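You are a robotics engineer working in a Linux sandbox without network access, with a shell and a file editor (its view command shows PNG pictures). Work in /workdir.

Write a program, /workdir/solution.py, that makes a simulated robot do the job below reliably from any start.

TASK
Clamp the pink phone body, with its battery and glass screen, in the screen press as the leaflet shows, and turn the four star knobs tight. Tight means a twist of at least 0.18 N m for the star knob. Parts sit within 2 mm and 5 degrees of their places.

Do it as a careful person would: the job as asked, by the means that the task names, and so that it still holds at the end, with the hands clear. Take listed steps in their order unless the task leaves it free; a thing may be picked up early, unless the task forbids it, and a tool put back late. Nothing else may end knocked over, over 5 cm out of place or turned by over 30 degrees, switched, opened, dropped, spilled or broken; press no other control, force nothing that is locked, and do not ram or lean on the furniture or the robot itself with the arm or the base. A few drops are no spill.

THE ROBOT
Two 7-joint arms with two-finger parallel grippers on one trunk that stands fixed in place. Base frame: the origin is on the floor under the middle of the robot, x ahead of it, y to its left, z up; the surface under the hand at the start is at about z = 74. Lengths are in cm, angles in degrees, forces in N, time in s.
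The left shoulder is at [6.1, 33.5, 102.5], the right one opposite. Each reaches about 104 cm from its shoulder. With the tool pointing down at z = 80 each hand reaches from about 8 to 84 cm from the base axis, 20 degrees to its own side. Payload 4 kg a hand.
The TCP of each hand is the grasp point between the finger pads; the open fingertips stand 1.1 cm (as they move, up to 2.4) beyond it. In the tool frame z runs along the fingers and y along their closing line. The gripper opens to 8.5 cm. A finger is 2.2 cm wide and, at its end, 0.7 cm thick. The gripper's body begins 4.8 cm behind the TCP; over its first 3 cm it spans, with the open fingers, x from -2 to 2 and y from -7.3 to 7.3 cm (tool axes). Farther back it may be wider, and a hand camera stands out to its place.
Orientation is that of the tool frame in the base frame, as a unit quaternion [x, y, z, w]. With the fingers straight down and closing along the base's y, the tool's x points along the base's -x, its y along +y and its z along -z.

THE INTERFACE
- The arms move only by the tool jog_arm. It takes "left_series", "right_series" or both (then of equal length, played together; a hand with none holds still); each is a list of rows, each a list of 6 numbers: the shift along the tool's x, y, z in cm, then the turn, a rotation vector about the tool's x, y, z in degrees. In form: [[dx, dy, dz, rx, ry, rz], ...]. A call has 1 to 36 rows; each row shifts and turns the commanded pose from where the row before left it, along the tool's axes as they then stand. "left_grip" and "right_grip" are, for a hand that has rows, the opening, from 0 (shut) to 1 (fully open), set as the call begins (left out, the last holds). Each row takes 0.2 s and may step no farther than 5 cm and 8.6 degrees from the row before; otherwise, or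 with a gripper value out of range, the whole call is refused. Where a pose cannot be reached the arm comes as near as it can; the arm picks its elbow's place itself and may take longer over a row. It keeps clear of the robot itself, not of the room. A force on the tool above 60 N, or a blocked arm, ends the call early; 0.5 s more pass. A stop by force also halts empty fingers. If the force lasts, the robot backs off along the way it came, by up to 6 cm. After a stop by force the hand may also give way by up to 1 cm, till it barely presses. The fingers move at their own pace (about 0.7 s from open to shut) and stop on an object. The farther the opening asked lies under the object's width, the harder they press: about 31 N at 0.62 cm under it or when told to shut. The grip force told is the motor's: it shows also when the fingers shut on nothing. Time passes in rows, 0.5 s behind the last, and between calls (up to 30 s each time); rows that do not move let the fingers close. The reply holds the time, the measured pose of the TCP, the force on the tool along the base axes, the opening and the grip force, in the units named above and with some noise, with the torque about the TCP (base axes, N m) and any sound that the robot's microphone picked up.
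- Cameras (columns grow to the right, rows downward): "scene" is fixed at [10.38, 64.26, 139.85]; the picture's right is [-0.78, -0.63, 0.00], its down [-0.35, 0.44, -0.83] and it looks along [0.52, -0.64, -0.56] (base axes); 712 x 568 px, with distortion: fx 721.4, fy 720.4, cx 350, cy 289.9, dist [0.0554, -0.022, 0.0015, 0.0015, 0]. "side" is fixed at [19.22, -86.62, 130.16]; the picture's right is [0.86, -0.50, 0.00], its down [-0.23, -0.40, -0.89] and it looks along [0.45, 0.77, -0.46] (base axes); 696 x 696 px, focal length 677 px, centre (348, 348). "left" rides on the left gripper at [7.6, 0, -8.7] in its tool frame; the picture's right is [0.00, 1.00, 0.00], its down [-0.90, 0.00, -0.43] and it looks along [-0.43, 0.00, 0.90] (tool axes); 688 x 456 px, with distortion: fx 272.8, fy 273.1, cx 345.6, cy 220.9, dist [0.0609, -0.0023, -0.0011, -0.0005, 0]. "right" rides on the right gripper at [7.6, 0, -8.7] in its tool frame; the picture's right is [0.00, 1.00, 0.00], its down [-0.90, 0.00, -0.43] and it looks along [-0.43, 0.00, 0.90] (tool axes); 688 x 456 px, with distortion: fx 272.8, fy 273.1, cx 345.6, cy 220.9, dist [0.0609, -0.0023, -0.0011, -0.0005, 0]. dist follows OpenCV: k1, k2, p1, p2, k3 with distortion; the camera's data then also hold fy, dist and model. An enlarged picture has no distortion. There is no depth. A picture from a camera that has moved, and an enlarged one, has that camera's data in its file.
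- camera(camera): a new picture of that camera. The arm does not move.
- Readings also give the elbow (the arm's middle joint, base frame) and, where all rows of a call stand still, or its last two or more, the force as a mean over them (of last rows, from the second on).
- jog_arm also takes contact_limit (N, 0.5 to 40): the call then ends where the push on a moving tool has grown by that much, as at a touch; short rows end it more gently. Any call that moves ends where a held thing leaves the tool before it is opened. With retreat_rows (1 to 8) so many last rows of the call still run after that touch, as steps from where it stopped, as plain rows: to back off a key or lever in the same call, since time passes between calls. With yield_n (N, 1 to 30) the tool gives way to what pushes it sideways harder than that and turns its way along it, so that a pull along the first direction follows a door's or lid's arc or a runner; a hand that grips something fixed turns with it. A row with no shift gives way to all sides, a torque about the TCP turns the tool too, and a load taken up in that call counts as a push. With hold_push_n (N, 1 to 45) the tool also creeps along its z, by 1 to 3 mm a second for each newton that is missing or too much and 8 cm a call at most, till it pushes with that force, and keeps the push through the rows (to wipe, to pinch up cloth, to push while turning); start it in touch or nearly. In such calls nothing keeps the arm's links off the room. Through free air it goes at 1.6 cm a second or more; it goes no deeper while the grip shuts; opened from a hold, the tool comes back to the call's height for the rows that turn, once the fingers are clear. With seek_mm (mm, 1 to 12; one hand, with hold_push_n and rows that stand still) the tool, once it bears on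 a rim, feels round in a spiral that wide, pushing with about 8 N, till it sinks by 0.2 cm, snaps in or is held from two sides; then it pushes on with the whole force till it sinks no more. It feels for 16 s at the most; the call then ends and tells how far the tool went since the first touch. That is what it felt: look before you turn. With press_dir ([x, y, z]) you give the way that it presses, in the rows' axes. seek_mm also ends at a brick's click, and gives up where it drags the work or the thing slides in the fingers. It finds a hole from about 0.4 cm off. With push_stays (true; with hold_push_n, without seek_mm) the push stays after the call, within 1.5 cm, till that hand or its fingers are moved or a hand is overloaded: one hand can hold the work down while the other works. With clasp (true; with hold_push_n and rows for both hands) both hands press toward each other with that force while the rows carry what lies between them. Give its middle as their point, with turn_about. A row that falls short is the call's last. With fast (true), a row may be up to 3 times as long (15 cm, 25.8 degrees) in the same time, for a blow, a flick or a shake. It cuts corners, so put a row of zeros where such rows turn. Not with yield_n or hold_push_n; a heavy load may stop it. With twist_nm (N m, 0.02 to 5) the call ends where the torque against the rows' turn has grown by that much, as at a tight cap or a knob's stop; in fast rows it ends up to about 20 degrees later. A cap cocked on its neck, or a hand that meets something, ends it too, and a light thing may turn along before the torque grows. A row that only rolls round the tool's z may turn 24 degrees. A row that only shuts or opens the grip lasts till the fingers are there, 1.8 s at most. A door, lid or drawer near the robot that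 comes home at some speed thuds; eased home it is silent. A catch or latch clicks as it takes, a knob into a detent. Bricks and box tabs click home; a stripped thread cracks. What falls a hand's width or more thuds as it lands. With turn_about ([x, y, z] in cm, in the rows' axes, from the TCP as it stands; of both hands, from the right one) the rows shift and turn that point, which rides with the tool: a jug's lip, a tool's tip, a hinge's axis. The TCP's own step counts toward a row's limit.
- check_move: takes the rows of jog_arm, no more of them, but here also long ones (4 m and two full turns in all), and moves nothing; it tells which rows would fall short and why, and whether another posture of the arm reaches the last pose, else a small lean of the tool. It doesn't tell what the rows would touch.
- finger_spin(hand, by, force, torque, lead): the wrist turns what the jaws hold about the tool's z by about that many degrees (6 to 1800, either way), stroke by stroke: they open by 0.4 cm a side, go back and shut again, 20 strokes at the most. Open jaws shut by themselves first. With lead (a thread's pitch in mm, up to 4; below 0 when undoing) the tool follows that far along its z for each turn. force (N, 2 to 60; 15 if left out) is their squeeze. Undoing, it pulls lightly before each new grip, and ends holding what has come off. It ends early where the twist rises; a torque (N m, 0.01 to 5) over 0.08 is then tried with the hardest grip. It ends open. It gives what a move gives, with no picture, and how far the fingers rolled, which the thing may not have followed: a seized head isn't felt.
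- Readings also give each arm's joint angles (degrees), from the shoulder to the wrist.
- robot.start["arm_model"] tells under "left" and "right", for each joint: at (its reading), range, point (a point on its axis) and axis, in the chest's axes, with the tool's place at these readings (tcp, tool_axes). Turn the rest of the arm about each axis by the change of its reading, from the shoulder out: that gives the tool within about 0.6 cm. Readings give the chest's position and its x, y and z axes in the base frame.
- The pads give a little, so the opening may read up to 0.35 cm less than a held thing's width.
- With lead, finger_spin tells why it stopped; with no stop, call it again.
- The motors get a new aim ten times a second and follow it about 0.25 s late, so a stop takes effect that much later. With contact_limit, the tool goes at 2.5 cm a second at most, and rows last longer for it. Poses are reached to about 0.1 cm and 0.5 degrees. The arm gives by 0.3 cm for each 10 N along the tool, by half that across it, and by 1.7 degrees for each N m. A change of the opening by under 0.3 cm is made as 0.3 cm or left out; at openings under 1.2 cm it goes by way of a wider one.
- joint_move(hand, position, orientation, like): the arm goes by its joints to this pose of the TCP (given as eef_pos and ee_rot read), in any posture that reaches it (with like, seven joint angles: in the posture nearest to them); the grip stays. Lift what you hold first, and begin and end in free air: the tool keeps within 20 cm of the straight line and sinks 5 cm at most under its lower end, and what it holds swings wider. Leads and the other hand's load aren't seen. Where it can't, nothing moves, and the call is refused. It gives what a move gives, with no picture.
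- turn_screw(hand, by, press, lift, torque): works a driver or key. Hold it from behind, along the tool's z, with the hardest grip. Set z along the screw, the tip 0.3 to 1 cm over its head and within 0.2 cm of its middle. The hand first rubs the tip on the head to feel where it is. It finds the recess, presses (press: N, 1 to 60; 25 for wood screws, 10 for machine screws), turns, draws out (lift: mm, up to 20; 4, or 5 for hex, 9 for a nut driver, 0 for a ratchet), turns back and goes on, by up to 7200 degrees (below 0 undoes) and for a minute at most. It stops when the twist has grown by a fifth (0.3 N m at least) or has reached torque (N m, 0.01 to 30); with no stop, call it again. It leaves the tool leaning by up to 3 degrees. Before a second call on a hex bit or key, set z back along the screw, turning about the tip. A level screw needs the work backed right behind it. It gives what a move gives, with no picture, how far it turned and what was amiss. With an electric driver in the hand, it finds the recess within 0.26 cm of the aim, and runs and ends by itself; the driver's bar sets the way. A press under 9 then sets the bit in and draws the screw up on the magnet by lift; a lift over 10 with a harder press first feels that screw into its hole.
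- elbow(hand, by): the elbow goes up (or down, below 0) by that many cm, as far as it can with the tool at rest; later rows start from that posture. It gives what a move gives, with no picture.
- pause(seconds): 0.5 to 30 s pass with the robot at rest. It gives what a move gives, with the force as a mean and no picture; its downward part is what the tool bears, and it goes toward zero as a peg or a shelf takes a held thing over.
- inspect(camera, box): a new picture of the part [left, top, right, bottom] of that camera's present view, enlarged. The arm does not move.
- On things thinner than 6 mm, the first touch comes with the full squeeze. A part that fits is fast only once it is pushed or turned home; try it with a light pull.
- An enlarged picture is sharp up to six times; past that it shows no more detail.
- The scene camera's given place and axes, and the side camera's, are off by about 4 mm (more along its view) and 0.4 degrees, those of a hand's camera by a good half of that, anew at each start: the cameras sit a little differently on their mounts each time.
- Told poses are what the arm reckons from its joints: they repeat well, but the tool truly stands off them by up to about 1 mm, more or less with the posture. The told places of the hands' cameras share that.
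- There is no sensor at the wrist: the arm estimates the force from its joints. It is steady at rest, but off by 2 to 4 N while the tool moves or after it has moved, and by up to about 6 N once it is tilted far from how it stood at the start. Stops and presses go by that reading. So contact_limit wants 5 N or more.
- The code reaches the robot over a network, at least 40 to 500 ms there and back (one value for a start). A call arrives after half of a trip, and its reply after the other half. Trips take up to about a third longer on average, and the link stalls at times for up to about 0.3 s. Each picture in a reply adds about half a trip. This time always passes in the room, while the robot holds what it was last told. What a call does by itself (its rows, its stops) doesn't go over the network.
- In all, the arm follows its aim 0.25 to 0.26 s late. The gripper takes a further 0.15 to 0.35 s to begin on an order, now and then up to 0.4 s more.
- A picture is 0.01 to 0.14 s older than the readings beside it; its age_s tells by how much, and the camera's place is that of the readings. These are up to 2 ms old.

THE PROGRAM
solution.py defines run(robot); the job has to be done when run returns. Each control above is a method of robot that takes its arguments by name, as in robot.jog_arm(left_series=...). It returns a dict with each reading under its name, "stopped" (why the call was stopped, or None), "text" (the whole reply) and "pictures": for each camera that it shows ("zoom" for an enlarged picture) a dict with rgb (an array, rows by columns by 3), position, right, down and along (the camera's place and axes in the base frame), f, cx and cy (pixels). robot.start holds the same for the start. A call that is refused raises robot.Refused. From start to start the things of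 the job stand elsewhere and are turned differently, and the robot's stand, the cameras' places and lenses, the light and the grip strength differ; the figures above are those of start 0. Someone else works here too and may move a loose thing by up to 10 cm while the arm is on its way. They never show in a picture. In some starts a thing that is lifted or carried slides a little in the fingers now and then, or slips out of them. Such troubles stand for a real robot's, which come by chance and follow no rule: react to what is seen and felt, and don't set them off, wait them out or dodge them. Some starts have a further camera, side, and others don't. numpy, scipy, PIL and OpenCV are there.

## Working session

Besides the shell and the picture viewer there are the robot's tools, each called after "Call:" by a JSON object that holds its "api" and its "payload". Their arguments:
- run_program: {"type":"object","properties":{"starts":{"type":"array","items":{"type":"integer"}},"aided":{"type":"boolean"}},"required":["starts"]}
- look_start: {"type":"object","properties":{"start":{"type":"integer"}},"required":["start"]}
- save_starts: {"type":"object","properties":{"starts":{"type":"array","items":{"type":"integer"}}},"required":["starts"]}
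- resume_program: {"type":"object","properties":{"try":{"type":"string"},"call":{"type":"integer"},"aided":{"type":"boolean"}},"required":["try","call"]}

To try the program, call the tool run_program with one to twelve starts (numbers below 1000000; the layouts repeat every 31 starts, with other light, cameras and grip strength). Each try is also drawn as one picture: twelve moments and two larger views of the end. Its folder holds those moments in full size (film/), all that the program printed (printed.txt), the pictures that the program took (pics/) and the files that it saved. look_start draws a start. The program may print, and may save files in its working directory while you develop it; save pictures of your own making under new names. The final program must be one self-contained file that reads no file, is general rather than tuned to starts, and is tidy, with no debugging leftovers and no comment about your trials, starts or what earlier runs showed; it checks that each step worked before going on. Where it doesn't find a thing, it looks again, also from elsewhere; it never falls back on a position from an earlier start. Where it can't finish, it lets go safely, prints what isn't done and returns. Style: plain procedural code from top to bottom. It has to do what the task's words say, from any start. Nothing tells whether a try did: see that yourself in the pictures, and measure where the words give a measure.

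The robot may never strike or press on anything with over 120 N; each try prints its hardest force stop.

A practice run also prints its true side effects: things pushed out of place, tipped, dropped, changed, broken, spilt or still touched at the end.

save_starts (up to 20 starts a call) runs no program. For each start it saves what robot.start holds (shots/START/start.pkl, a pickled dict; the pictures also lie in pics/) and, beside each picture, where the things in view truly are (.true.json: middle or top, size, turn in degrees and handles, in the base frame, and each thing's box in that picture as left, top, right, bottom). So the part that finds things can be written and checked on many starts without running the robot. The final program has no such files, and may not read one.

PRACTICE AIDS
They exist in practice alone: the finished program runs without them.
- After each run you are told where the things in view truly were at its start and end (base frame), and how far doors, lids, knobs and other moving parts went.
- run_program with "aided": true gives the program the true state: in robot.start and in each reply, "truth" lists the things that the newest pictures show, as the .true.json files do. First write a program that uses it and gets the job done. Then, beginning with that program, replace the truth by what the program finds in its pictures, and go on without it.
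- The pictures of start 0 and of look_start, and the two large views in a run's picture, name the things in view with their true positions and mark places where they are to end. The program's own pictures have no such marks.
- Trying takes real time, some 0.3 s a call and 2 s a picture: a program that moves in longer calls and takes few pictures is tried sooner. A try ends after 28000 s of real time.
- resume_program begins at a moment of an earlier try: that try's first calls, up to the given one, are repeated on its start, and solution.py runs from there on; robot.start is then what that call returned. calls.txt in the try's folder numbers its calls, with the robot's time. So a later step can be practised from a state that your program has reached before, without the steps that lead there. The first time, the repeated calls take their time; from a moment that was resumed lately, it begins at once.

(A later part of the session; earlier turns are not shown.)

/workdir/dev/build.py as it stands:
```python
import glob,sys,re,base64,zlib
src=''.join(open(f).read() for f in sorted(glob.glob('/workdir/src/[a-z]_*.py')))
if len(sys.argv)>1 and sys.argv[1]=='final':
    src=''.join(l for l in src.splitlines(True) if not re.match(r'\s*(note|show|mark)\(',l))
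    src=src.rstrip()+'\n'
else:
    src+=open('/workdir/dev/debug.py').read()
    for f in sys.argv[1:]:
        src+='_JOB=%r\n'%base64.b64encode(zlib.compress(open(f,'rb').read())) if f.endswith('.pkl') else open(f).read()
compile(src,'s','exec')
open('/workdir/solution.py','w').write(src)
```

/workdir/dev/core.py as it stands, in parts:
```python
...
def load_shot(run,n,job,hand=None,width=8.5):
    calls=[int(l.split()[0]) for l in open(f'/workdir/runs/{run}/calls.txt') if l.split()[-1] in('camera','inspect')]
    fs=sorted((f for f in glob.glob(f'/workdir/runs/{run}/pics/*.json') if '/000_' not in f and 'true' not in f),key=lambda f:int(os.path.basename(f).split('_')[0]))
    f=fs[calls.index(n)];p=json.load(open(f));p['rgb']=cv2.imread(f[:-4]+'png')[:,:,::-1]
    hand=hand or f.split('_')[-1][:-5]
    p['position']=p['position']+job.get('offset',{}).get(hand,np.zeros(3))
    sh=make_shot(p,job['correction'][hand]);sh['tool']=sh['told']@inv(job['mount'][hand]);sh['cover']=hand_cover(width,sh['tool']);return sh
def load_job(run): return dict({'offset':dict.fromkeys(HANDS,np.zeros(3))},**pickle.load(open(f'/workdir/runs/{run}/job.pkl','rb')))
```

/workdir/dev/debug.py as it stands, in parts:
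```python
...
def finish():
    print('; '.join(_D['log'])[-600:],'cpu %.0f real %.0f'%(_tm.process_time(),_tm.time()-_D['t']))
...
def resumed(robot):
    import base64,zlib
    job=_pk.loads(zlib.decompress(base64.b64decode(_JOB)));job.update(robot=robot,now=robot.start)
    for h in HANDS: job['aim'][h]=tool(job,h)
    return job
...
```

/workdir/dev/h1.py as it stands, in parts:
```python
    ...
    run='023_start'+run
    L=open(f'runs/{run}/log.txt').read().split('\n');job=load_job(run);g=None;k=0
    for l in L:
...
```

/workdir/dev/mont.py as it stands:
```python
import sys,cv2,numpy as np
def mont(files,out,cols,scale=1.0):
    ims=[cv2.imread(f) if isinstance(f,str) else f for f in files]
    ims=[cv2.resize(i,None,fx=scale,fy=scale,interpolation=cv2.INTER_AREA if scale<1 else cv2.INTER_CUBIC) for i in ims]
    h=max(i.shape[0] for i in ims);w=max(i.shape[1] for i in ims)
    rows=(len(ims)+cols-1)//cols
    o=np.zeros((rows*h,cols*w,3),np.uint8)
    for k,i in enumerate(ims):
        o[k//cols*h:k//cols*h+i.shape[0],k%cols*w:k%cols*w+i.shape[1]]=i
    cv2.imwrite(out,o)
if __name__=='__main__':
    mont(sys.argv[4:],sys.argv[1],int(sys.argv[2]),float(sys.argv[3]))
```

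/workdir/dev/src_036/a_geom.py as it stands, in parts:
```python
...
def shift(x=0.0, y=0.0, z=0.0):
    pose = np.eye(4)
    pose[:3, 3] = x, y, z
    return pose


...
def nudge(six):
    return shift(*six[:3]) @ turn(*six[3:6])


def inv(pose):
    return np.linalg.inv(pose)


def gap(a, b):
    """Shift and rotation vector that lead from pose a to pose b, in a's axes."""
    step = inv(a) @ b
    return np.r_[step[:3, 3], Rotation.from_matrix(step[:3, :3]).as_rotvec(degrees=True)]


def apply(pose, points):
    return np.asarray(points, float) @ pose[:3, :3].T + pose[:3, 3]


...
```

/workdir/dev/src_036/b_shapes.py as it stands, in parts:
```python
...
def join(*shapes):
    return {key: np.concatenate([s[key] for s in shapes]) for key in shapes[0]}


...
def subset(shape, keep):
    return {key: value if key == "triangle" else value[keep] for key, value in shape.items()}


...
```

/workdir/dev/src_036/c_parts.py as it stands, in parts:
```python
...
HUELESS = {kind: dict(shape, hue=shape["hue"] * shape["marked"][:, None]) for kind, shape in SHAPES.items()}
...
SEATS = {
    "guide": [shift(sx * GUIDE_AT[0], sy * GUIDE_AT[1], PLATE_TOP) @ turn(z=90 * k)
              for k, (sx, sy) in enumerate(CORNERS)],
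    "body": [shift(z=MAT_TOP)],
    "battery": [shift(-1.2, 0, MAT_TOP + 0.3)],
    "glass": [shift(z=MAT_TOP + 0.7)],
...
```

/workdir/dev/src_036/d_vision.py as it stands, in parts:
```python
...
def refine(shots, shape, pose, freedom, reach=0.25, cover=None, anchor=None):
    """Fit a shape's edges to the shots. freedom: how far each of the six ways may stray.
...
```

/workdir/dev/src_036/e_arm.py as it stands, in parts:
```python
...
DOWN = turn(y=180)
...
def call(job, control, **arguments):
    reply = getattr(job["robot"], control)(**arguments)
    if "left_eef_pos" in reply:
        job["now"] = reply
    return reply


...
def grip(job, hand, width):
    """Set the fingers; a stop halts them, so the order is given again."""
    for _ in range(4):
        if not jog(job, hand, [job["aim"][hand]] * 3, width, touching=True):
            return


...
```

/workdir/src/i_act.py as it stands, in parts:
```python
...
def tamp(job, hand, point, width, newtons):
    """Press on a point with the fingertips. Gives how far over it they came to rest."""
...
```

```bash
cd /workdir && cat dev/debug.py dev/core.py; sed -n '195,225p' runs/037_start118/calls.txt | cut -c1-200; for f in runs/03[5-7]*/log.txt; do echo -n "$(dirname $f | cut -d/ -f2): "; grep -E "held battery" $f | head -2| sed -e 's/\[[0-9]* [0-9]*s\] *//' -e 's/held battery//' | tr -s ' ' | tr '\n' '|' | cut -c1-260; done | head -40; cat runs/037_start118/pics/190_zoom.json
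```

```text
# ======== development only
import pickle as _pk, time as _tm, os as _os
np.set_printoptions(precision=2,suppress=True,linewidth=220)
_D={'n':0,'k':0,'log':[],'t':_tm.time(),'clock':0}
def note(*a):
    line=' '.join(['[%d %.0fs]'%(_D['n'],_D['clock'])]+[str(round(float(x),2) if isinstance(x,(float,np.floating)) else x) for x in a])
    open('log.txt','a').write(line+'\n')
    if isinstance(a[0],str) and a[0].isupper() and a[0] not in('PLAN','PLACED'): _D['log'].append(line[:90])
def finish():
    print('; '.join(_D['log'])[-600:],'cpu %.0f real %.0f'%(_tm.process_time(),_tm.time()-_D['t']))
def show(tag,shot,*fits):
    img=np.clip(shot['rgb'][:,:,::-1]*1.2,0,255).astype(np.uint8).copy()
    for fit in fits:
        for m in fit['matches']:
            if m['shot']['rgb'] is not shot['rgb']: continue
            px=project(m['shot'],apply(fit['pose'],m['point']))[0];a=agreement(m,fit['pose'],.09)
            for p,w in zip(px,a): cv2.circle(img,(int(p[0]*16),int(p[1]*16)),16,(0,255,0) if w>.5 else (255,0,255),-1,cv2.LINE_AA,4)
    cv2.putText(img,'%d %s %s'%(_D['n'],tag,' '.join('%.2f'%f['share'] for f in fits)),(5,20),0,.7,(0,255,255),2)
    _D['k']+=1
    cv2.imwrite('dbg_%04d_%s.jpg'%(_D['n'],tag.replace(' ','_')),img)
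_call=call
def call(job,control,**arguments):
    r=_call(job,control,**arguments);_D['n']+=1;_D['clock']=r.get('clock',_D['clock'])
    extra=[l for l in r['text'].split('\n') if not l.startswith(('left_','right_','chest','clock','left joints','right joints'))] if control not in('inspect','camera') else []
    if extra: note('   <%s>'%control,' | '.join(extra)[:300])
    return r
def mark(job,name=None):
    if 'shots' in job: job=dict(job,shots=[dict(s,rgb=cv2.imencode('.jpg',np.clip(s['rgb'],0,255).astype(np.uint8),[1,95])[1]) for s in job['shots']])
    _pk.dump({k:v for k,v in job.items() if k not in('robot','now')},open(name or 'job_%04d.pkl'%_D['n'],'wb'))
def resumed(robot):
    import base64,zlib
    job=_pk.loads(zlib.decompress(base64.b64decode(_JOB)));job.update(robot=robot,now=robot.start)
    for h in HANDS: job['aim'][h]=tool(job,h)
    return job
_run=run
def run(robot):
    _run(robot);finish()
import glob,pickle,sys,time,json,os
sys.path.insert(0,'/workdir/dev')
from mont import mont
for _f in sorted(glob.glob('/workdir/src/[a-y]_*.py')): exec(compile(open(_f).read(),_f,'exec'))
np.set_printoptions(precision=3,suppress=True,linewidth=200)
def draw(fit,k=0,img=None,shot=None):
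    if not fit['matches']: return np.clip(shot['rgb'][:,:,::-1]*1.2,0,255).astype(np.uint8).copy() if img is None else img
    m=fit['matches'][k]
    if img is None: img=np.clip(m['shot']['rgb'][:,:,::-1]*1.2,0,255).astype(np.uint8).copy()
    px=project(m['shot'],apply(fit['pose'],m['point']))[0];a=agreement(m,fit['pose'],.09)
    for p,w in zip(px,a): cv2.circle(img,(int(p[0]*16),int(p[1]*16)),16,(0,255,0) if w>.5 else (0,0,255),-1,cv2.LINE_AA,4)
    return img
def tool_of(r,h):
    T=np.eye(4);T[:3,:3]=Rotation.from_quat(r[h+'_ee_rot']).as_matrix();T[:3,3]=r[h+'_eef_pos'];return T
def note(*a):
    if a[0]=="  pass" and not os.environ.get("V"): return
    print('  ',*[round(float(x),3) if isinstance(x,(float,np.floating)) else x for x in a])
def show(*a): pass
def load_shot(run,n,job,hand=None,width=8.5):
    calls=[int(l.split()[0]) for l in open(f'/workdir/runs/{run}/calls.txt') if l.split()[-1] in('camera','inspect')]
    fs=sorted((f for f in glob.glob(f'/workdir/runs/{run}/pics/*.json') if '/000_' not in f and 'true' not in f),key=lambda f:int(os.path.basename(f).split('_')[0]))
    f=fs[calls.index(n)];p=json.load(open(f));p['rgb']=cv2.imread(f[:-4]+'png')[:,:,::-1]
    hand=hand or f.split('_')[-1][:-5]
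    p['position']=p['position']+job.get('offset',{}).get(hand,np.zeros(3))
    sh=make_shot(p,job['correction'][hand]);sh['tool']=sh['told']@inv(job['mount'][hand]);sh['cover']=hand_cover(width,sh['tool']);return sh
def load_job(run): return dict({'offset':dict.fromkeys(HANDS,np.zeros(3))},**pickle.load(open(f'/workdir/runs/{run}/job.pkl','rb')))
195 248.9 s jog_arm
196 249.0 s inspect
197 251.5 s jog_arm
198 252.3 s jog_arm
199 253.1 s jog_arm
200 254.3 s jog_arm
201 255.1 s jog_arm
202 256.8 s jog_arm
203 258.2 s jog_arm
204 258.3 s inspect
205 261.6 s jog_arm
206 261.6 s inspect
207 261.9 s inspect
208 263.0 s jog_arm
209 263.8 s jog_arm
210 264.6 s jog_arm
211 265.4 s jog_arm
212 267.6 s jog_arm
213 269.2 s jog_arm
214 270.8 s jog_arm
215 270.9 s inspect
216 271.1 s inspect
217 272.9 s jog_arm
218 274.1 s jog_arm
219 275.9 s jog_arm
220 279.2 s jog_arm
221 280.0 s jog_arm
222 281.2 s jog_arm
223 282.0 s jog_arm
224 285.4 s jog_arm
225 286.2 s jog_arm
035_start71:  [-0.06 -0.08 -0. -0.18 -0.09 -0.07] 0.93 0.91 0.56 4.0| [ 0. -0. -0.01 -0.04 0.01 0.03] 0.82 0.78 0.54 4.0|
035_start83:  [-0.02 -0.05 -0.02 -0.06 0.14 -0.36] 0.92 0.9 0.74 4.0| [-0.01 0. -0.01 -0.03 0.16 -0.2 ] 0.8 0.71 0.54 4.0|
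035_start84:  [-0. -0.02 0. -0.07 0.24 -0.05] 0.94 0.9 0.61 4.0| [ 0. 0. -0. -0.02 0.05 -0.02] 0.83 0.78 0.53 4.0|
035_start85:  [-0.05 -0.04 0.03 0.11 0.13 -0.05] 0.92 0.89 0.56 4.0| [-0.04 -0.04 0.03 -0.48 0.18 -0.13] 0.92 0.87 0.54 4.0|
035_start86:  [-0.02 -0.01 0. 0.05 0.21 0.04] 0.86 0.64 0.73 4.01| [-0.01 0.01 -0.01 0.03 0.16 -0.23] 0.77 0.65 0.54 4.01|
035_start87:  [ 0.01 0.03 -0.01 -0.02 0.1 0.03] 0.87 0.66 0.73 4.0| [-0. 0.01 -0. 0. 0.19 -0.12] 0.82 0.76 0.53 4.0|
035_start88:  [-0.01 -0.02 -0. -0.13 -0.08 0.23] 0.91 0.88 0.53 4.0| [-0. -0. 0. -0.01 0.2 0.03] 0.85 0.79 0.54 4.0|
035_start93:  [-0.07 0.01 0.01 -0.2 0.34 0.05] 0.92 0.89 0.7 4.02| [-0. -0. -0.01 -0.01 0.09 0.02] 0.81 0.77 0.53 4.02|
035_start94:  [ 0.01 -0. -0. -0.1 -0.23 0.12] 0.91 0.89 0.54 4.0| [-0. 0. 0.01 -0.07 0.33 -0.05] 0.83 0.79 0.53 4.0|
035_start95:  [-0.01 0.03 0.01 -0.04 0.21 -0.23] 0.94 0.91 0.73 4.0| [ 0. 0. -0. -0.08 0.08 -0.08] 0.82 0.78 0.53 4.0|
035_start96:  [ 0.02 -0.03 0.01 -0.26 0.19 0.04] 0.92 0.89 0.55 4.01| [ 0.01 -0. -0. 0.02 0.06 0.06] 0.83 0.78 0.53 4.01|
035_start97:  [-0.03 -0.04 0.01 -0.17 0.09 -0.52] 0.91 0.88 0.57 4.0| [-0. 0.01 -0. -0.01 0.08 -0.19] 0.78 0.66 0.53 4.0|
036_start100:  [ 0.01 -0.02 -0.01 -0.13 0.07 0.12] 0.93 0.91 0.72 4.0| [ 0. 0. -0. -0.02 0.13 -0.12] 0.82 0.77 0.53 4.0|
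036_start101:  [ 0.02 -0.06 0.01 -0.28 -0.02 0.17] 0.91 0.89 0.54 4.0| [ 0. 0. 0. 0.05 0.06 -0.1 ] 0.88 0.84 0.54 4.0|
036_start102:  [-0.01 -0.06 0.03 0.06 0.23 0.09] 0.93 0.89 0.61 4.0| [ 0. 0. 0. -0.03 -0.04 -0.1 ] 0.82 0.76 0.53 4.0|
036_start103:  [-0. 0.04 -0.01 -0.12 0. 0.09] 0.93 0.9 0.68 4.0| [-0. 0. -0. -0. 0.09 -0.13] 0.81 0.75 0.53 4.0|
036_start104:  [-0.03 0.02 0.01 -0.09 -0.28 -0.06] 0.91 0.87 0.54 4.0| [-0.01 0. 0.01 -0.14 0.26 0.07] 0.84 0.79 0.55 4.0|
036_start105:  [-0.01 0. 0.02 0.04 0.25 -0.03] 0.94 0.91 0.74 4.02| [ 0.01 -0. 0.01 -0.06 0.07 0.01] 0.83 0.78 0.53 4.02|
036_start106:  [-0.02 -0. -0. -0.03 0.21 -0.03] 0.9 0.87 0.73 4.0| [-0. 0.01 -0.02 0.05 0.09 -0.23] 0.8 0.7 0.54 4.0|
036_start107:  [ 0. -0.01 -0.01 -0.06 -0.03 0.01] 0.93 0.91 0.7 4.0| [ 0. 0. -0.01 -0.05 0.05 -0.03] 0.83 0.78 0.54 4.0|
036_start108:  [ 0.04 -0.03 0. -0.14 0.23 -0.02] 0.93 0.9 0.56 3.99| [ 0.01 0. -0. -0.03 -0.03 -0.12] 0.82 0.76 0.53 3.99|
036_start109:  [ 0. -0.01 0.01 -0.01 0.08 0.05] 0.91 0.88 0.53 4.0| [ 0. -0. 0. -0.14 0.01 -0.01] 0.84 0.78 0.54 4.0|
036_start98:  [-0. -0.04 0.01 -0.27 -0.02 0.04] 0.91 0.88 0.62 4.0| [-0. 0. 0. 0.06 0.18 0. ] 0.83 0.77 0.53 4.0|
036_start99:  [ 0.01 -0.04 0.02 -0.14 0.23 -0.02] 0.93 0.89 0.73 4.0| [-0. 0.01 -0. -0.06 0.1 -0.17] 0.8 0.7 0.53 4.0|
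037_start110:  [ 0.06 0.01 -0. -0.55 0.26 0.03] 0.93 0.91 0.66 4.0| [ 0.02 0.04 0.02 -0.31 0.01 0.15] 0.93 0.9 0.74 4.0|
037_start111:  [-0.01 0.04 -0. -0.06 0.18 0.08] 0.94 0.9 0.73 4.0| [ 0. 0. -0. -0.04 0.05 -0. ] 0.82 0.78 0.53 4.0|
037_start112:  [ 0.01 -0.05 -0.01 -0.12 0.09 0.08] 0.93 0.89 0.72 4.0| [-0. 0. -0.01 -0.01 0.11 -0.14] 0.8 0.71 0.53 4.0|
037_start113:  [ 0.01 -0.03 0. 0.04 0.07 -0.01] 0.93 0.9 0.69 4.0| [ 0.01 0. 0. 0.04 0.06 -0. ] 0.86 0.81 0.54 4.0|
037_start114:  [ 0.04 0.02 -0.01 -0.06 0.17 0.13] 0.91 0.89 0.66 4.0| [ 0. 0. -0. -0.02 0.08 -0.14] 0.82 0.76 0.53 4.0|
037_start115:  [ 0.02 -0.03 0.01 -0.13 0.18 0.02] 0.92 0.89 0.55 3.99| [ 0.01 0. -0.01 -0.04 -0.02 -0.23] 0.82 0.76 0.54 3.99|
037_start116:  [-0.08 -0.02 0.01 -0.08 0.04 -0.26] 0.93 0.89 0.56 3.99| [ 0. 0. -0. 0.01 0.06 -0.14] 0.86 0.82 0.59 3.99|
037_start117:  [-0.05 -0.04 0.01 -0.13 0.12 0.11] 0.91 0.89 0.55 4.0| [-0. 0. -0.01 -0.03 0.01 -0.17] 0.78 0.7 0.54 4.0|
037_start118:  [-0.09 -0.02 0.02 -0.1 -1.21 0.05] 0.87 0.8 0.72 4.01| [-0.06 0.01 -0.03 0.05 -0.42 -0.25] 0.8 0.7 0.52 4.01|
037_start119:  [ 0.01 0. -0. -0.04 0.21 0.18] 0.89 0.8 0.74 4.0| [-0.01 0.02 -0.03 -0.05 0.03 -0.26] 0.75 0.65 0.53 4.0|
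037_start124:  [-0.01 -0.04 0.01 -0.12 0.13 0.29] 0.92 0.88 0.64 3.99| [ 0. -0. -0. -0.05 0.05 0.1 ] 0.84 0.78 0.54 3.99|
037_start125:  [ 0.02 -0.05 0.01 -0.13 0.32 0.12] 0.89 0.84 0.53 4.0| [-0. 0. -0.01 -0.05 0.02 -0.12] 0.8 0.74 0.53 4.0|
{"position": [51.09, 0.95, 88.6], "right": [-0.0084, 1.0, -0.0024], "down": [0.9402, 0.0087, 0.3404], "along": [0.3404, 0.0006, -0.9402], "f": 1309.3, "cx": 348.9, "cy": -19.9, "age_s": 0.021}
```

```bash
cd /workdir && cat > dev/b1.py <<'E'
exec(open('/workdir/dev/core.py').read())
import re
from multiprocessing import Pool
B=HUELESS['battery']
NEW=subset(B,B['marked']|(abs(B['point'][:,0])<3.3))
def one(run):
    L=open(f'runs/{run}/log.txt').read().split('\n');out=[]
    try: job=load_job(run)
    except Exception as e: return run+' nojob'
    k=0
    for l in L:
        m=re.match(r'\[(\d+) .*PLAN battery (\w+) \[([^\]]*)\]',l)
        if m: hand=m[2];g=DOWN@nudge(np.array(m[3].split(),float))
        m=re.match(r'\[(\d+) .*held battery',l)
        if m and k<2:
            k+=1
            try: sh=load_shot(run,int(m[1]),job,hand,4.0)
            except Exception as e: return run+' nopic'
            pose=sh['tool']@inv(g)
            for S in (B,NEW):
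                res=[]
                for x0 in (-.1,0,.1):
                    p=pose@shift(x0)
                    fit=refine([sh],S,p,(0.05,0.05,0.03,0.4,0.4,0.8),0.08)
                    s=max((refine([sh],S,p@shift(x),(0.2,0.2,0.1,1.5,1.5,2),r) for x,r in((0,.25),(-.12,.08),(.12,.08))),key=lambda o:o['share'])
                    if s['share']>fit['share']+.02: fit=s
                    res.append(gap(pose,fit['pose'])[[0,4]].tolist()+[fit['share']])
                res=np.array(res)
                out.append('%5.2f~%.2f %4.1f %.2f'%(res[1,0],np.ptp(res[:,0]),res[1,1],res[1,2]))
    return run+' '+' | '.join(out)
runs=sorted(os.path.basename(r) for r in glob.glob('runs/03[67]*'))
for r in Pool(4).imap(one,runs): print(r)
E
nproc; time python dev/b1.py
```

```text
2
036_start100  0.05~0.01  0.1 0.93 |  0.04~0.02  0.1 0.92 |  0.05~0.02  0.2 0.81 |  0.04~0.04  0.1 0.77
036_start101  0.06~0.01 -0.2 0.92 |  0.05~0.02 -0.2 0.91 |  0.06~0.01 -0.1 0.87 |  0.04~0.02 -0.1 0.85
036_start102 -0.00~0.02 -0.1 0.92 | -0.00~0.03 -0.2 0.91 | -0.00~0.01 -0.1 0.82 | -0.01~0.03 -0.0 0.79
036_start103 -0.05~0.01 -0.1 0.93 | -0.05~0.03 -0.1 0.92 | -0.05~0.01 -0.0 0.81 | -0.06~0.03 -0.0 0.77
036_start104 -0.06~0.01 -0.4 0.91 | -0.07~0.01 -0.1 0.91 | -0.07~0.01 -0.0 0.84 | -0.07~0.01 -0.0 0.82
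036_start105 -0.00~0.01  0.2 0.94 | -0.00~0.03  0.2 0.93 |  0.01~0.02  0.3 0.82 | -0.00~0.03  0.3 0.80
036_start106 -0.02~0.02  0.1 0.90 | -0.02~0.03  0.1 0.91 | -0.02~0.02  0.2 0.80 | -0.03~0.03  0.1 0.75
036_start107  0.03~0.01 -0.0 0.94 |  0.03~0.02 -0.0 0.92 |  0.03~0.01 -0.0 0.83 |  0.03~0.02  0.1 0.80
036_start108 -0.03~0.08 -0.9 0.88 |  0.05~0.02 -0.1 0.92 |  0.05~0.01 -0.1 0.82 |  0.04~0.02 -0.0 0.78
036_start109  0.00~0.02 -0.1 0.92 |  0.00~0.02 -0.2 0.90 |  0.01~0.01 -0.1 0.84 | -0.00~0.03 -0.1 0.82
036_start98 -0.02~0.00 -0.0 0.90 | -0.03~0.03  0.0 0.89 | -0.02~0.01  0.2 0.83 | -0.03~0.02  0.1 0.79
036_start99  0.01~0.01  0.1 0.93 |  0.00~0.02  0.0 0.91 |  0.00~0.02  0.2 0.80 | -0.01~0.03  0.1 0.76
037_start110  0.06~0.01  0.2 0.93 |  0.06~0.02  0.0 0.92 | -0.02~0.01  0.1 0.93 | -0.00~0.02  0.1 0.93
037_start111  0.03~0.01  0.1 0.94 |  0.03~0.01  0.0 0.92 |  0.04~0.01  0.1 0.82 |  0.02~0.03  0.1 0.79
037_start112  0.03~0.02 -0.0 0.93 |  0.03~0.02 -0.1 0.91 |  0.03~0.02  0.0 0.79 |  0.02~0.01 -0.0 0.75
037_start113  0.05~0.02 -0.1 0.93 |  0.05~0.03 -0.1 0.92 |  0.05~0.01 -0.0 0.85 | -0.01~0.04  0.6 0.84
037_start114  0.00~0.01  0.2 0.91 |  0.00~0.03  0.0 0.92 |  0.01~0.01  0.2 0.82 | -0.01~0.03  0.1 0.79
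037_start115  0.06~0.01  0.0 0.92 |  0.06~0.01 -0.1 0.91 |  0.06~0.01 -0.1 0.82 |  0.05~0.02  0.0 0.78
037_start116 -0.15~0.01  0.0 0.93 | -0.12~0.03 -0.1 0.91 | -0.13~0.02 -0.1 0.86 | -0.13~0.05 -0.0 0.83
037_start117 -0.05~0.01 -0.0 0.91 | -0.05~0.03 -0.1 0.92 | -0.05~0.01 -0.0 0.78 | -0.06~0.02 -0.0 0.75
037_start118 -0.12~0.10 -1.1 0.87 | -0.04~0.03  0.0 0.91 | -0.04~0.01  0.2 0.84 | -0.05~0.01  0.1 0.81
037_start119  0.01~0.10  0.1 0.89 |  0.01~0.03  0.0 0.91 |  0.00~0.04  0.1 0.74 | -0.01~0.03  0.1 0.70
037_start124  0.01~0.01  0.1 0.92 |  0.01~0.03  0.0 0.91 |  0.01~0.02  0.1 0.83 |  0.01~0.02  0.2 0.81
037_start125  0.01~0.01 -0.3 0.87 | -0.01~0.03  0.0 0.87 | -0.00~0.01  0.2 0.81 | -0.02~0.02  0.0 0.77
real	0m5.567s
user	0m10.548s
sys	0m0.198s
```

```bash
cd /workdir && sed -i "s/^NEW=.*/NEW=dict(B,length=B['length']*np.where(B['marked']\&(abs(B['tangent'][:,1])>.7),4,1))/; s/03\[67\]/03[5-7]/" dev/b1.py && python dev/b1.py; grep -l "fallen battery" runs/*/log.txt | tr '\n' ' '; grep -E "fallen|not there|NOPLAN" runs/037_start118/log.txt | head -5; ls dev | tr '\n' ' '; cat src/g_find.py
```

```text
035_start71 -0.02~0.01 -0.4 0.93 | -0.02~0.01 -0.4 0.94 | -0.02~0.02 -0.4 0.81 | -0.02~0.01 -0.4 0.80
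035_start83 -0.00~0.03 -0.1 0.92 | -0.00~0.03 -0.2 0.93 |  0.00~0.04 -0.0 0.78 | -0.00~0.04 -0.0 0.76
035_start84  0.02~0.01  0.4 0.94 |  0.02~0.01  0.3 0.95 |  0.02~0.01  0.3 0.83 |  0.02~0.01  0.3 0.82
035_start85 -0.03~0.02  0.0 0.92 | -0.03~0.02 -0.0 0.93 | -0.06~0.02  0.1 0.92 | -0.06~0.02  0.0 0.93
035_start86 -0.12~0.08 -1.0 0.88 | -0.04~0.02  0.1 0.88 | -0.04~0.02  0.3 0.77 | -0.04~0.02  0.3 0.76
035_start87 -0.08~0.10 -1.0 0.89 |  0.01~0.02  0.2 0.90 |  0.01~0.02  0.3 0.81 |  0.00~0.02  0.4 0.80
035_start88 -0.02~0.01 -0.3 0.91 | -0.03~0.01 -0.0 0.93 | -0.03~0.01  0.0 0.86 | -0.03~0.01  0.0 0.82
035_start93 -0.06~0.01  0.3 0.92 | -0.06~0.01  0.3 0.93 | -0.06~0.01  0.3 0.82 | -0.06~0.01  0.3 0.81
035_start94 -0.00~0.02 -0.3 0.91 | -0.01~0.01 -0.0 0.93 | -0.01~0.02  0.1 0.83 | -0.01~0.01  0.1 0.81
035_start95 -0.03~0.01  0.2 0.94 | -0.03~0.01  0.1 0.95 | -0.02~0.02  0.2 0.82 | -0.02~0.01  0.2 0.80
035_start96 -0.00~0.01 -0.1 0.91 | -0.00~0.01 -0.2 0.93 |  0.00~0.01 -0.1 0.82 | -0.00~0.01 -0.1 0.83
035_start97  0.01~0.01  0.1 0.91 |  0.00~0.01  0.1 0.92 |  0.00~0.01  0.2 0.78 | -0.00~0.01  0.2 0.77
036_start100  0.05~0.01  0.1 0.93 |  0.05~0.01  0.1 0.94 |  0.05~0.02  0.2 0.81 |  0.05~0.02  0.2 0.79
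036_start101  0.06~0.01 -0.2 0.92 |  0.06~0.01 -0.2 0.92 |  0.06~0.01 -0.1 0.87 |  0.05~0.01 -0.1 0.85
036_start102 -0.00~0.02 -0.1 0.92 | -0.00~0.01 -0.2 0.94 | -0.00~0.01 -0.1 0.82 | -0.01~0.01 -0.1 0.80
036_start103 -0.05~0.01 -0.1 0.93 | -0.05~0.01 -0.1 0.94 | -0.05~0.01 -0.0 0.81 | -0.06~0.01 -0.0 0.79
036_start104 -0.06~0.01 -0.4 0.91 | -0.07~0.01 -0.2 0.92 | -0.07~0.01 -0.0 0.84 | -0.07~0.01 -0.1 0.86
036_start105 -0.00~0.01  0.2 0.94 | -0.00~0.01  0.2 0.95 |  0.01~0.02  0.3 0.82 |  0.00~0.01  0.3 0.81
036_start106 -0.02~0.02  0.1 0.90 | -0.02~0.02  0.1 0.93 | -0.02~0.02  0.2 0.80 | -0.02~0.02  0.2 0.76
036_start107  0.03~0.01 -0.0 0.94 |  0.03~0.01 -0.0 0.95 |  0.03~0.01 -0.0 0.83 |  0.03~0.01 -0.0 0.83
036_start108 -0.03~0.08 -0.9 0.88 |  0.05~0.01 -0.2 0.94 |  0.05~0.01 -0.1 0.82 |  0.05~0.01 -0.1 0.80
036_start109  0.00~0.02 -0.1 0.92 |  0.00~0.01 -0.2 0.92 |  0.01~0.01 -0.1 0.84 |  0.00~0.01 -0.2 0.82
036_start98 -0.02~0.00 -0.0 0.90 | -0.03~0.01  0.1 0.92 | -0.02~0.01  0.2 0.83 | -0.03~0.01  0.1 0.81
036_start99  0.01~0.01  0.1 0.93 |  0.01~0.01  0.1 0.94 |  0.00~0.02  0.2 0.80 |  0.00~0.01  0.2 0.79
037_start110  0.06~0.01  0.2 0.93 |  0.06~0.01  0.1 0.94 | -0.02~0.01  0.1 0.93 | -0.01~0.01  0.2 0.94
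037_start111  0.03~0.01  0.1 0.94 |  0.03~0.01  0.1 0.95 |  0.04~0.01  0.1 0.82 |  0.03~0.01  0.1 0.82
037_start112  0.03~0.02 -0.0 0.93 |  0.03~0.01 -0.1 0.94 |  0.03~0.02  0.0 0.79 |  0.02~0.02  0.0 0.78
037_start113  0.05~0.02 -0.1 0.93 |  0.05~0.02 -0.1 0.94 |  0.05~0.01 -0.0 0.85 |  0.05~0.01 -0.0 0.82
037_start114  0.00~0.01  0.2 0.91 |  0.00~0.01  0.1 0.93 |  0.01~0.01  0.2 0.82 |  0.00~0.01  0.2 0.81
037_start115  0.06~0.01  0.0 0.92 |  0.06~0.01 -0.1 0.93 |  0.06~0.01 -0.1 0.82 |  0.06~0.01 -0.1 0.80
037_start116 -0.15~0.01  0.0 0.93 | -0.14~0.01 -0.2 0.94 | -0.13~0.02 -0.1 0.86 | -0.13~0.02 -0.1 0.79
037_start117 -0.05~0.01 -0.0 0.91 | -0.05~0.01 -0.1 0.93 | -0.05~0.01 -0.0 0.78 | -0.05~0.01 -0.0 0.78
037_start118 -0.12~0.10 -1.1 0.87 | -0.04~0.02  0.0 0.87 | -0.04~0.01  0.2 0.84 | -0.04~0.01  0.2 0.82
037_start119  0.01~0.10  0.1 0.89 |  0.01~0.02  0.1 0.91 |  0.00~0.04  0.1 0.74 | -0.00~0.04  0.1 0.74
037_start124  0.01~0.01  0.1 0.92 |  0.01~0.01  0.1 0.93 |  0.01~0.02  0.1 0.83 |  0.01~0.02  0.1 0.83
037_start125  0.01~0.01 -0.3 0.87 | -0.00~0.01  0.1 0.86 | -0.00~0.01  0.2 0.81 | -0.01~0.01  0.1 0.79
runs/019_start1/log.txt runs/019_start7/log.txt runs/019_start9/log.txt runs/021_start17/log.txt runs/023_start1/log.txt runs/027_start33/log.txt runs/027_start34/log.txt runs/027_start36/log.txt runs/027_start37/log.txt runs/027_start40/log.txt runs/027_start43/log.txt runs/027_start44/log.txt runs/027_start45/log.txt runs/027_start47/log.txt runs/027_start48/log.txt runs/027_start51/log.txt runs/028_start40/log.txt runs/028_start50/log.txt runs/029_start31/log.txt runs/029_start32/log.txt runs/029_start35/log.txt runs/029_start38/log.txt runs/029_start39/log.txt runs/029_start41/log.txt runs/029_start42/log.txt runs/029_start46/log.txt runs/029_start49/log.txt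 runs/029_start52/log.txt runs/029_start74/log.txt runs/029_start79/log.txt runs/033_start54/log.txt runs/034_start69/log.txt runs/034_start71/log.txt runs/035_start85/log.txt runs/037_start110/log.txt [1724 1758s]   fallen glass [ 45.91 -11.45  73.94] 1 101 0.94 0.94 0.94 [ 0.   0.   0.  -0.4 -0.1 -0.1]
[1939 1991s]   fallen glass [60.6  -4.94 76.55] 3 90 0.72 0.74 0.64 [ 0.   0.   0.1 -2.2  2.3 -0.1]
[1994 2081s]   fallen glass [60.54 -4.98 76.56] 5 -90 0.68 0.66 0.49 [ -0.    0.   -0.    0.5   1.  180. ]
[2047 2170s]   fallen glass [60.54 -4.98 76.54] 5 -90 0.71 0.66 0.47 [ 0.  -0.  -0.   0.1  0.1 -0.1]
[2070 2214s]   fallen glass [60.54 -4.95 76.6 ] 5 -90 0.65 0.63 0.47 [  0.   -0.    0.    0.5   0.5 179.8]
b1.py build.py c10.py c11.py c12.py c13.py c14.py c15.py c16.py c9.py cal1.py cal2.py core.py debug.py dims.py ed.py f1.py final_031.py h1.py k1.py l0.py l1.py l2.py l3.py l4.py l5.py leaf.py lf lg lib0.py m1.py mont.py ortho.py p1.py p2.py p3.py p4.py p5.py pic.py q1.py src_021 src_027 src_031 src_034 src_036 st1.py st2.py st3.py st4.py t1.py t2.py t3.py t4.py x1.py x2.py x3.py x4.py x5.py x6.py x7.py x8.py x9.py xd.py xe.py xf.py xk.py xr.py xs.py # ---------------------------------------------------------------- finding things

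RAILS = {"body": 2.3, "battery": 2.3, "glass": 3.5, "foam": 3.5}
LYING = (1, 1, 0.012, 0.05, 0.05, 10)
SURVEY = ((-22, 3), (-12, -16), (22, -8), (25, 14), (-2, 10), (36, -18), (8, -18), (-26, -14))


def spot_press(job):
    """Take a first fix on the press from all cameras; its y is to point away from the robot."""
    shots = [make_shot(call(job, "camera", camera="scene")["pictures"]["scene"])]
    fits = []
    for shot in shots + [look(job, hand) for hand in HANDS]:
        for _, pose in proposals(shot, "press", np.array([60.0, 0.0, BENCH]), 45)[:3]:
            pose = pose if pose[0, 1] > 0 else pose @ turn(z=180)
            fit = search(shot, SHAPES["press"], turned(pose, (-2, 0, 2)), 1.0, LYING, step=0.25)
            if fit["share"] > 0.45 and tone_share(shot, "press", fit["pose"]) > 0.6:
                fits.append((fit["share"] * fit["length"] / norm(gap(shot["pose"], pose)[:3]), fit["pose"]))
    return max(fits, key=lambda fit: fit[0])[1] if fits else None


def find_press(job):
    """Find the press and measure it with each hand; their readings are then offset so that both agree."""
    for _ in range(3):
        pose = spot_press(job)
        if pose is not None:
            job["site"], job["press"] = pose, dict.fromkeys(HANDS, pose)
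            if all(calibrate(job, hand) for hand in HANDS) and norm(gap(*job["press"].values())[:3]) < 1:
                break
        note("NOPRESS")
        for hand in HANDS:
            park(job, hand)
    else:
        raise GiveUp("the press was not found")
    middle = np.mean([pose[:3, 3] for pose in job["press"].values()], 0)
    for hand in HANDS:
        job["offset"][hand] = middle - job["press"][hand][:3, 3]
        for poses in (job["press"], job["aim"]):
            poses[hand] = shift(*job["offset"][hand]) @ poses[hand]
    job["site"] = level(job["press"]["left"], middle[2])


def find_leaflet(job):
    start = job["press"]["left"] @ shift(y=19)
    fits = [search(shot, LEAFLET, turned(start, (-3, 0, 3)), 12, (1, 1, 0.01, 0.01, 0.01, 2), step=0.4)
            for shot in job.pop("views")]
    best = max(fits, key=lambda fit: fit["share"] ** 2 * fit["length"])
    note("leaflet", gap(job["press"]["left"], best["pose"]), best["share"], best["length"])
    if best["share"] > 0.45 and best["length"] > 40:
        job["leaflet"] = best["pose"]


def assembly(job, kinds=tuple(KINDS), but=None):
    return join(SHAPES["press"], *[moved(SHAPES[kind], seat) for kind, seat in job["placed"]
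                                   if kind in kinds and seat is not but])


def cover_of(job, hand, pose):
    """Triangles of all known things that may hide a part lying at the pose."""
    return np.concatenate([apply(job["press"][hand], assembly(job)["triangle"])] + [
        apply(part["pose"], block(*part_box(part["kind"]))["triangle"])
        for part in job["loose"] if 2 < apart(part["pose"], pose) < 15])


def supports(job, hand, kind):
    """The heights at which a part of this kind may lie."""
    return job["press"][hand][2, 3] + np.array([RACK_TOP, 0.0] if kind in RAILS else [0.0])


def along_sight(shot, pose, z):
    """The pose at that height which the shot shows at the same place."""
    ray = pose[:3, 3] - shot["pose"][:3, 3]
    return shift(*(ray * (z - pose[2, 3]) / ray[2])) @ pose


def foot_shows(shot, pose):
    """Whether there is brass where an upright knob would have its dark top."""
    pixels = project(shot, apply(pose, ring(circle(0.5), KINDS["knob"]["size"][2])))[0]
    return likeness(sample(shot["rgb"], pixels[None]), BRASS).mean() > 0.3


def sight(job, hand, kind, pose, angles, least):
    """Look closely for a part that lies level near the pose. Gives its pose if that share of its edges shows."""
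    shot, cover = look(job, hand, around(kind, pose, 1.4)), cover_of(job, hand, pose)
    fit = max((search(shot, SHAPES[kind], turned(along_sight(shot, pose, z), angles), 0.9, LYING, cover)
               for z in supports(job, hand, kind)),
              key=lambda fit: quality(fit) - 0.12 * abs(fit["pose"][2, 3] - pose[2, 3]))
    show("sight " + kind, shot, fit)
    note("  sight", kind, fit["pose"][:3, 3], gap(pose, fit["pose"]), fit["share"], fit["weakest"], fit["length"], tone_share(shot, kind, fit["pose"], cover))
    there = (fit["share"] > least and fit["weakest"] > (0.1 if kind == "knob" else 0.3)
             and fit["length"] > 1.5 * sum(KINDS[kind]["size"][:2])
             and tone_share(shot, kind, fit["pose"], cover) > 0.45
             and not (kind == "knob" and foot_shows(shot, fit["pose"])))
    return level(fit["pose"], fit["pose"][2, 3]) if there else None


def rack_under(kind, pose):
    """Boxes round the rails and ties of the rack on which a part lies."""
    x = RAILS[kind]
    return [obstacle(half, *b) for half in turned(pose, (0, 180))
            for b in ((x - 0.3, x + 0.3, -4.5, 4.5, -2, -0.15), (-x, x, 3.2, 3.9, -2, -0.4))]


def missing(job, kind):
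    known = [k for k, _ in job["placed"]] + [part["kind"] for part in job["loose"]]
    return len(SEATS[kind]) - known.count(kind)


def scan(job, hand, point):
    """Look round the point for the parts whose places are not known."""
    shot = look(job, hand)
    show("scan", shot)
    for kind in ("body", "foam", "plate", "guide", "glass", "battery", "knob", "bar"):
        angles = {"guide": range(0, 360, 12), "knob": range(0, 60, 10)}.get(kind) or [
            a + b for a in (-3, 0, 3) for b in range(0, KINDS[kind]["period"], 180)]
        for z in supports(job, hand, kind):
            for _, pose in proposals(shot, kind, np.r_[point[:2], z], 28) if missing(job, kind) else []:
                middle = pose[None, :3, 3] + (0, 0, 0.2)
                if not missing(job, kind) or pose[0, 3] < BENCH_FRONT or distances(middle, obstacles(job, hand)) < 0.1:
                    continue
                cover = cover_of(job, hand, pose)
                fit = search(shot, SHAPES[kind], turned(pose, angles), 1.5, LYING, cover, 0.2)
                unhidden = visible(shot, SHAPES[kind], fit["pose"])["length"].sum()
                if (fit["share"] < 0.45 or fit["length"] < 0.6 * unhidden
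                        or tone_share(shot, kind, fit["pose"], cover) < 0.4):
                    continue
                pose = sight(job, hand, kind, fit["pose"], angles, 0.55)
                if pose is None:
                    job["glimpses"].append((kind, fit["pose"]))
                elif distances(pose[None, :3, 3] + (0, 0, 0.2), obstacles(job, hand)) > 0.25:
                    job["loose"].append({"kind": kind, "pose": pose})
                    if kind in RAILS:
                        job["racks"].setdefault(kind, rack_under(kind, level(pose, supports(job, hand, kind)[0])))


def survey(job, kinds, near=None):
    """Look over the bench from place to place till all parts of these kinds are found."""
    points = [] if near is None else [np.r_[near[:2, 3], BENCH]]
    for offset, rolls in ((0, None), (5, (-90, 90, -60, 60))):
        points += [apply(job["site"], (x + offset, y - offset, 0)) for x, y in SURVEY]
        while points and any(missing(job, kind) for kind in kinds):
            point = points.pop(0)
            hand = "left" if point[1] > 0 else "right"
            pose = view_pose(job, hand, point, 36, rolls)
            if pose is not None:
                take_turn(job, hand)
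                travel(job, hand, pose, FULL_WIDTH)
                scan(job, hand, point)
```

```bash
cd /workdir && cp -r src dev/src_037 && cat > dev/xb.py <<'E'

def run(robot):
    job=resumed(robot)
    hand='left';seat=SEATS['battery'][0]
    job['loose']=[p for p in job['loose'] if p['kind']!='battery']
    def tr(tag):
        r=call(job,'camera',camera='left')
        print(tag,[{k:v for k,v in t.items() if k not in('box','size','handles')} for t in r['truth'] if 'batt' in str(t.get('name')) or 'body' in str(t.get('name'))])
    tr('start')
    target=job['press'][hand]@shift(.09,.04)@seat
    grip(job,hand,1.6)
    for x in (0,-1.6,1.6):
        print(tamp(job,hand,apply(target,(x,0,.4)),1.6,15));tr(x)
    finish()
E
python dev/build.py runs/037_start118/job_0194.pkl dev/xb.py
```

```text
(no output)
```

Call:
{"api": "resume_program", "payload": {"try": "037_start118", "call": 216, "aided": true}}

```text
start 118: the program ran to its end; ended at 293 s after 17 calls; force stops 0; side effects: none; picture: runs/038_start118/film.png
truly, at the start (base frame, cm): corner guide middle [73.6, -7.1, 75.2], turned -67.0 degrees; corner guide middle [75.6, -33.7, 75.2], turned 140.0 degrees; corner guide middle [72.8, -13.0, 75.2], turned -75.0 degrees; corner guide middle [49.6, -31.9, 75.2], turned 41.0 degrees; pink phone body middle [42.9, 19.0, 75.3], turned -28.0 degrees; slim battery middle [38.7, 11.1, 75.2], turned -28.0 degrees; glass screen middle [67.2, 22.1, 75.1], turned -18.0 degrees; foam pad middle [64.3, 13.6, 75.3], turned -18.0 degrees; pressure plate middle [66.8, -25.2, 74.5], turned -89.0 degrees; cross bar middle [89.3, -36.3, 74.5], turned 29.0 degrees; cross bar middle [56.6, -32.4, 74.5], turned 160.0 degrees; star knob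 middle [67.7, -44.2, 75.0], turned 34.0 degrees; star knob middle [46.1, -40.2, 75.0], turned 43.0 degrees; star knob middle [55.9, -20.4, 75.0], turned -90.0 degrees; star knob middle [41.1, -15.1, 75.0], turned 17.0 degrees; parts rest middle [40.8, 15.1, 74.5], turned -118.0 degrees
truly, at the end (base frame, cm): corner guide middle [57.9, 1.0, 76.6], turned 90.0 degrees; corner guide middle [57.9, -11.0, 76.6], turned 180.0 degrees; corner guide middle [63.2, -11.0, 76.6], turned -90.0 degrees; corner guide middle [63.2, 0.9, 76.6], turned 0.0 degrees; pink phone body middle [60.6, -5.1, 75.9], turned -90.0 degrees; slim battery middle [60.6, -4.2, 76.3], turned -90.0 degrees; glass screen middle [67.2, 22.1, 75.1], turned -18.0 degrees; foam pad middle [64.3, 13.6, 75.3], turned -18.0 degrees; pressure plate middle [66.8, -25.2, 74.5], turned -89.0 degrees; cross bar middle [89.3, -36.3, 74.5], turned 29.0 degrees; cross bar middle [56.6, -32.4, 74.5], turned 160.0 degrees; star knob middle [67.7, -44.2, 75.0], turned 34.0 degrees; star knob middle [46.1, -40.2, 75.0], turned 43.0 degrees; star knob middle [55.9, -20.4, 75.0], turned -90.0 degrees; star knob middle [41.1, -15.1, 75.0], turned 17.0 degrees; press base middle [60.5, -5.0, 76.9], turned -90.0 degrees
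start [{'name': 'pink phone body', 'centre': [60.5, -5.1, 75.9], 'yaw': -90.0, 'tilt': 0, 'foot_top_z': [75.6, 76.3]}, {'name': 'slim battery', 'centre': [60.5, -4.1, 76.3], 'yaw': -90.0, 'tilt': 4, 'foot_top_z': [75.9, 76.7]}]
0.237720750357866
0 [{'name': 'pink phone body', 'centre': [60.6, -5.1, 75.9], 'yaw': -90.0, 'tilt': 0, 'foot_top_z': [75.6, 76.3]}, {'name': 'slim battery', 'centre': [60.6, -4.2, 76.3], 'yaw': -90.0, 'tilt': 4, 'foot_top_z': [75.9, 76.7]}]
0.13846945370424635
-1.6 [{'name': 'pink phone body', 'centre': [60.6, -5.1, 75.9], 'yaw': -90.0, 'tilt': 0, 'foot_top_z': [75.6, 76.3]}, {'name': 'slim battery', 'centre': [60.6, -4.2, 76.3], 'yaw': -90.0, 'tilt': 4, 'foot_top_z': [75.9, 76.7]}]
0.34880000816583845
1.6 [{'name': 'pink phone body', 'centre': [60.6, -5.1, 75.9], 'yaw': -90.0, 'tilt': 0, 'foot_top_z': [75.6, 76.3]}, {'name': 'slim battery', 'centre': [60.6, -4.2, 76.3], 'yaw': -90.0, 'tilt': 4, 'foot_top_z': [75.9, 76.7]}]
 cpu 1 real 274
```

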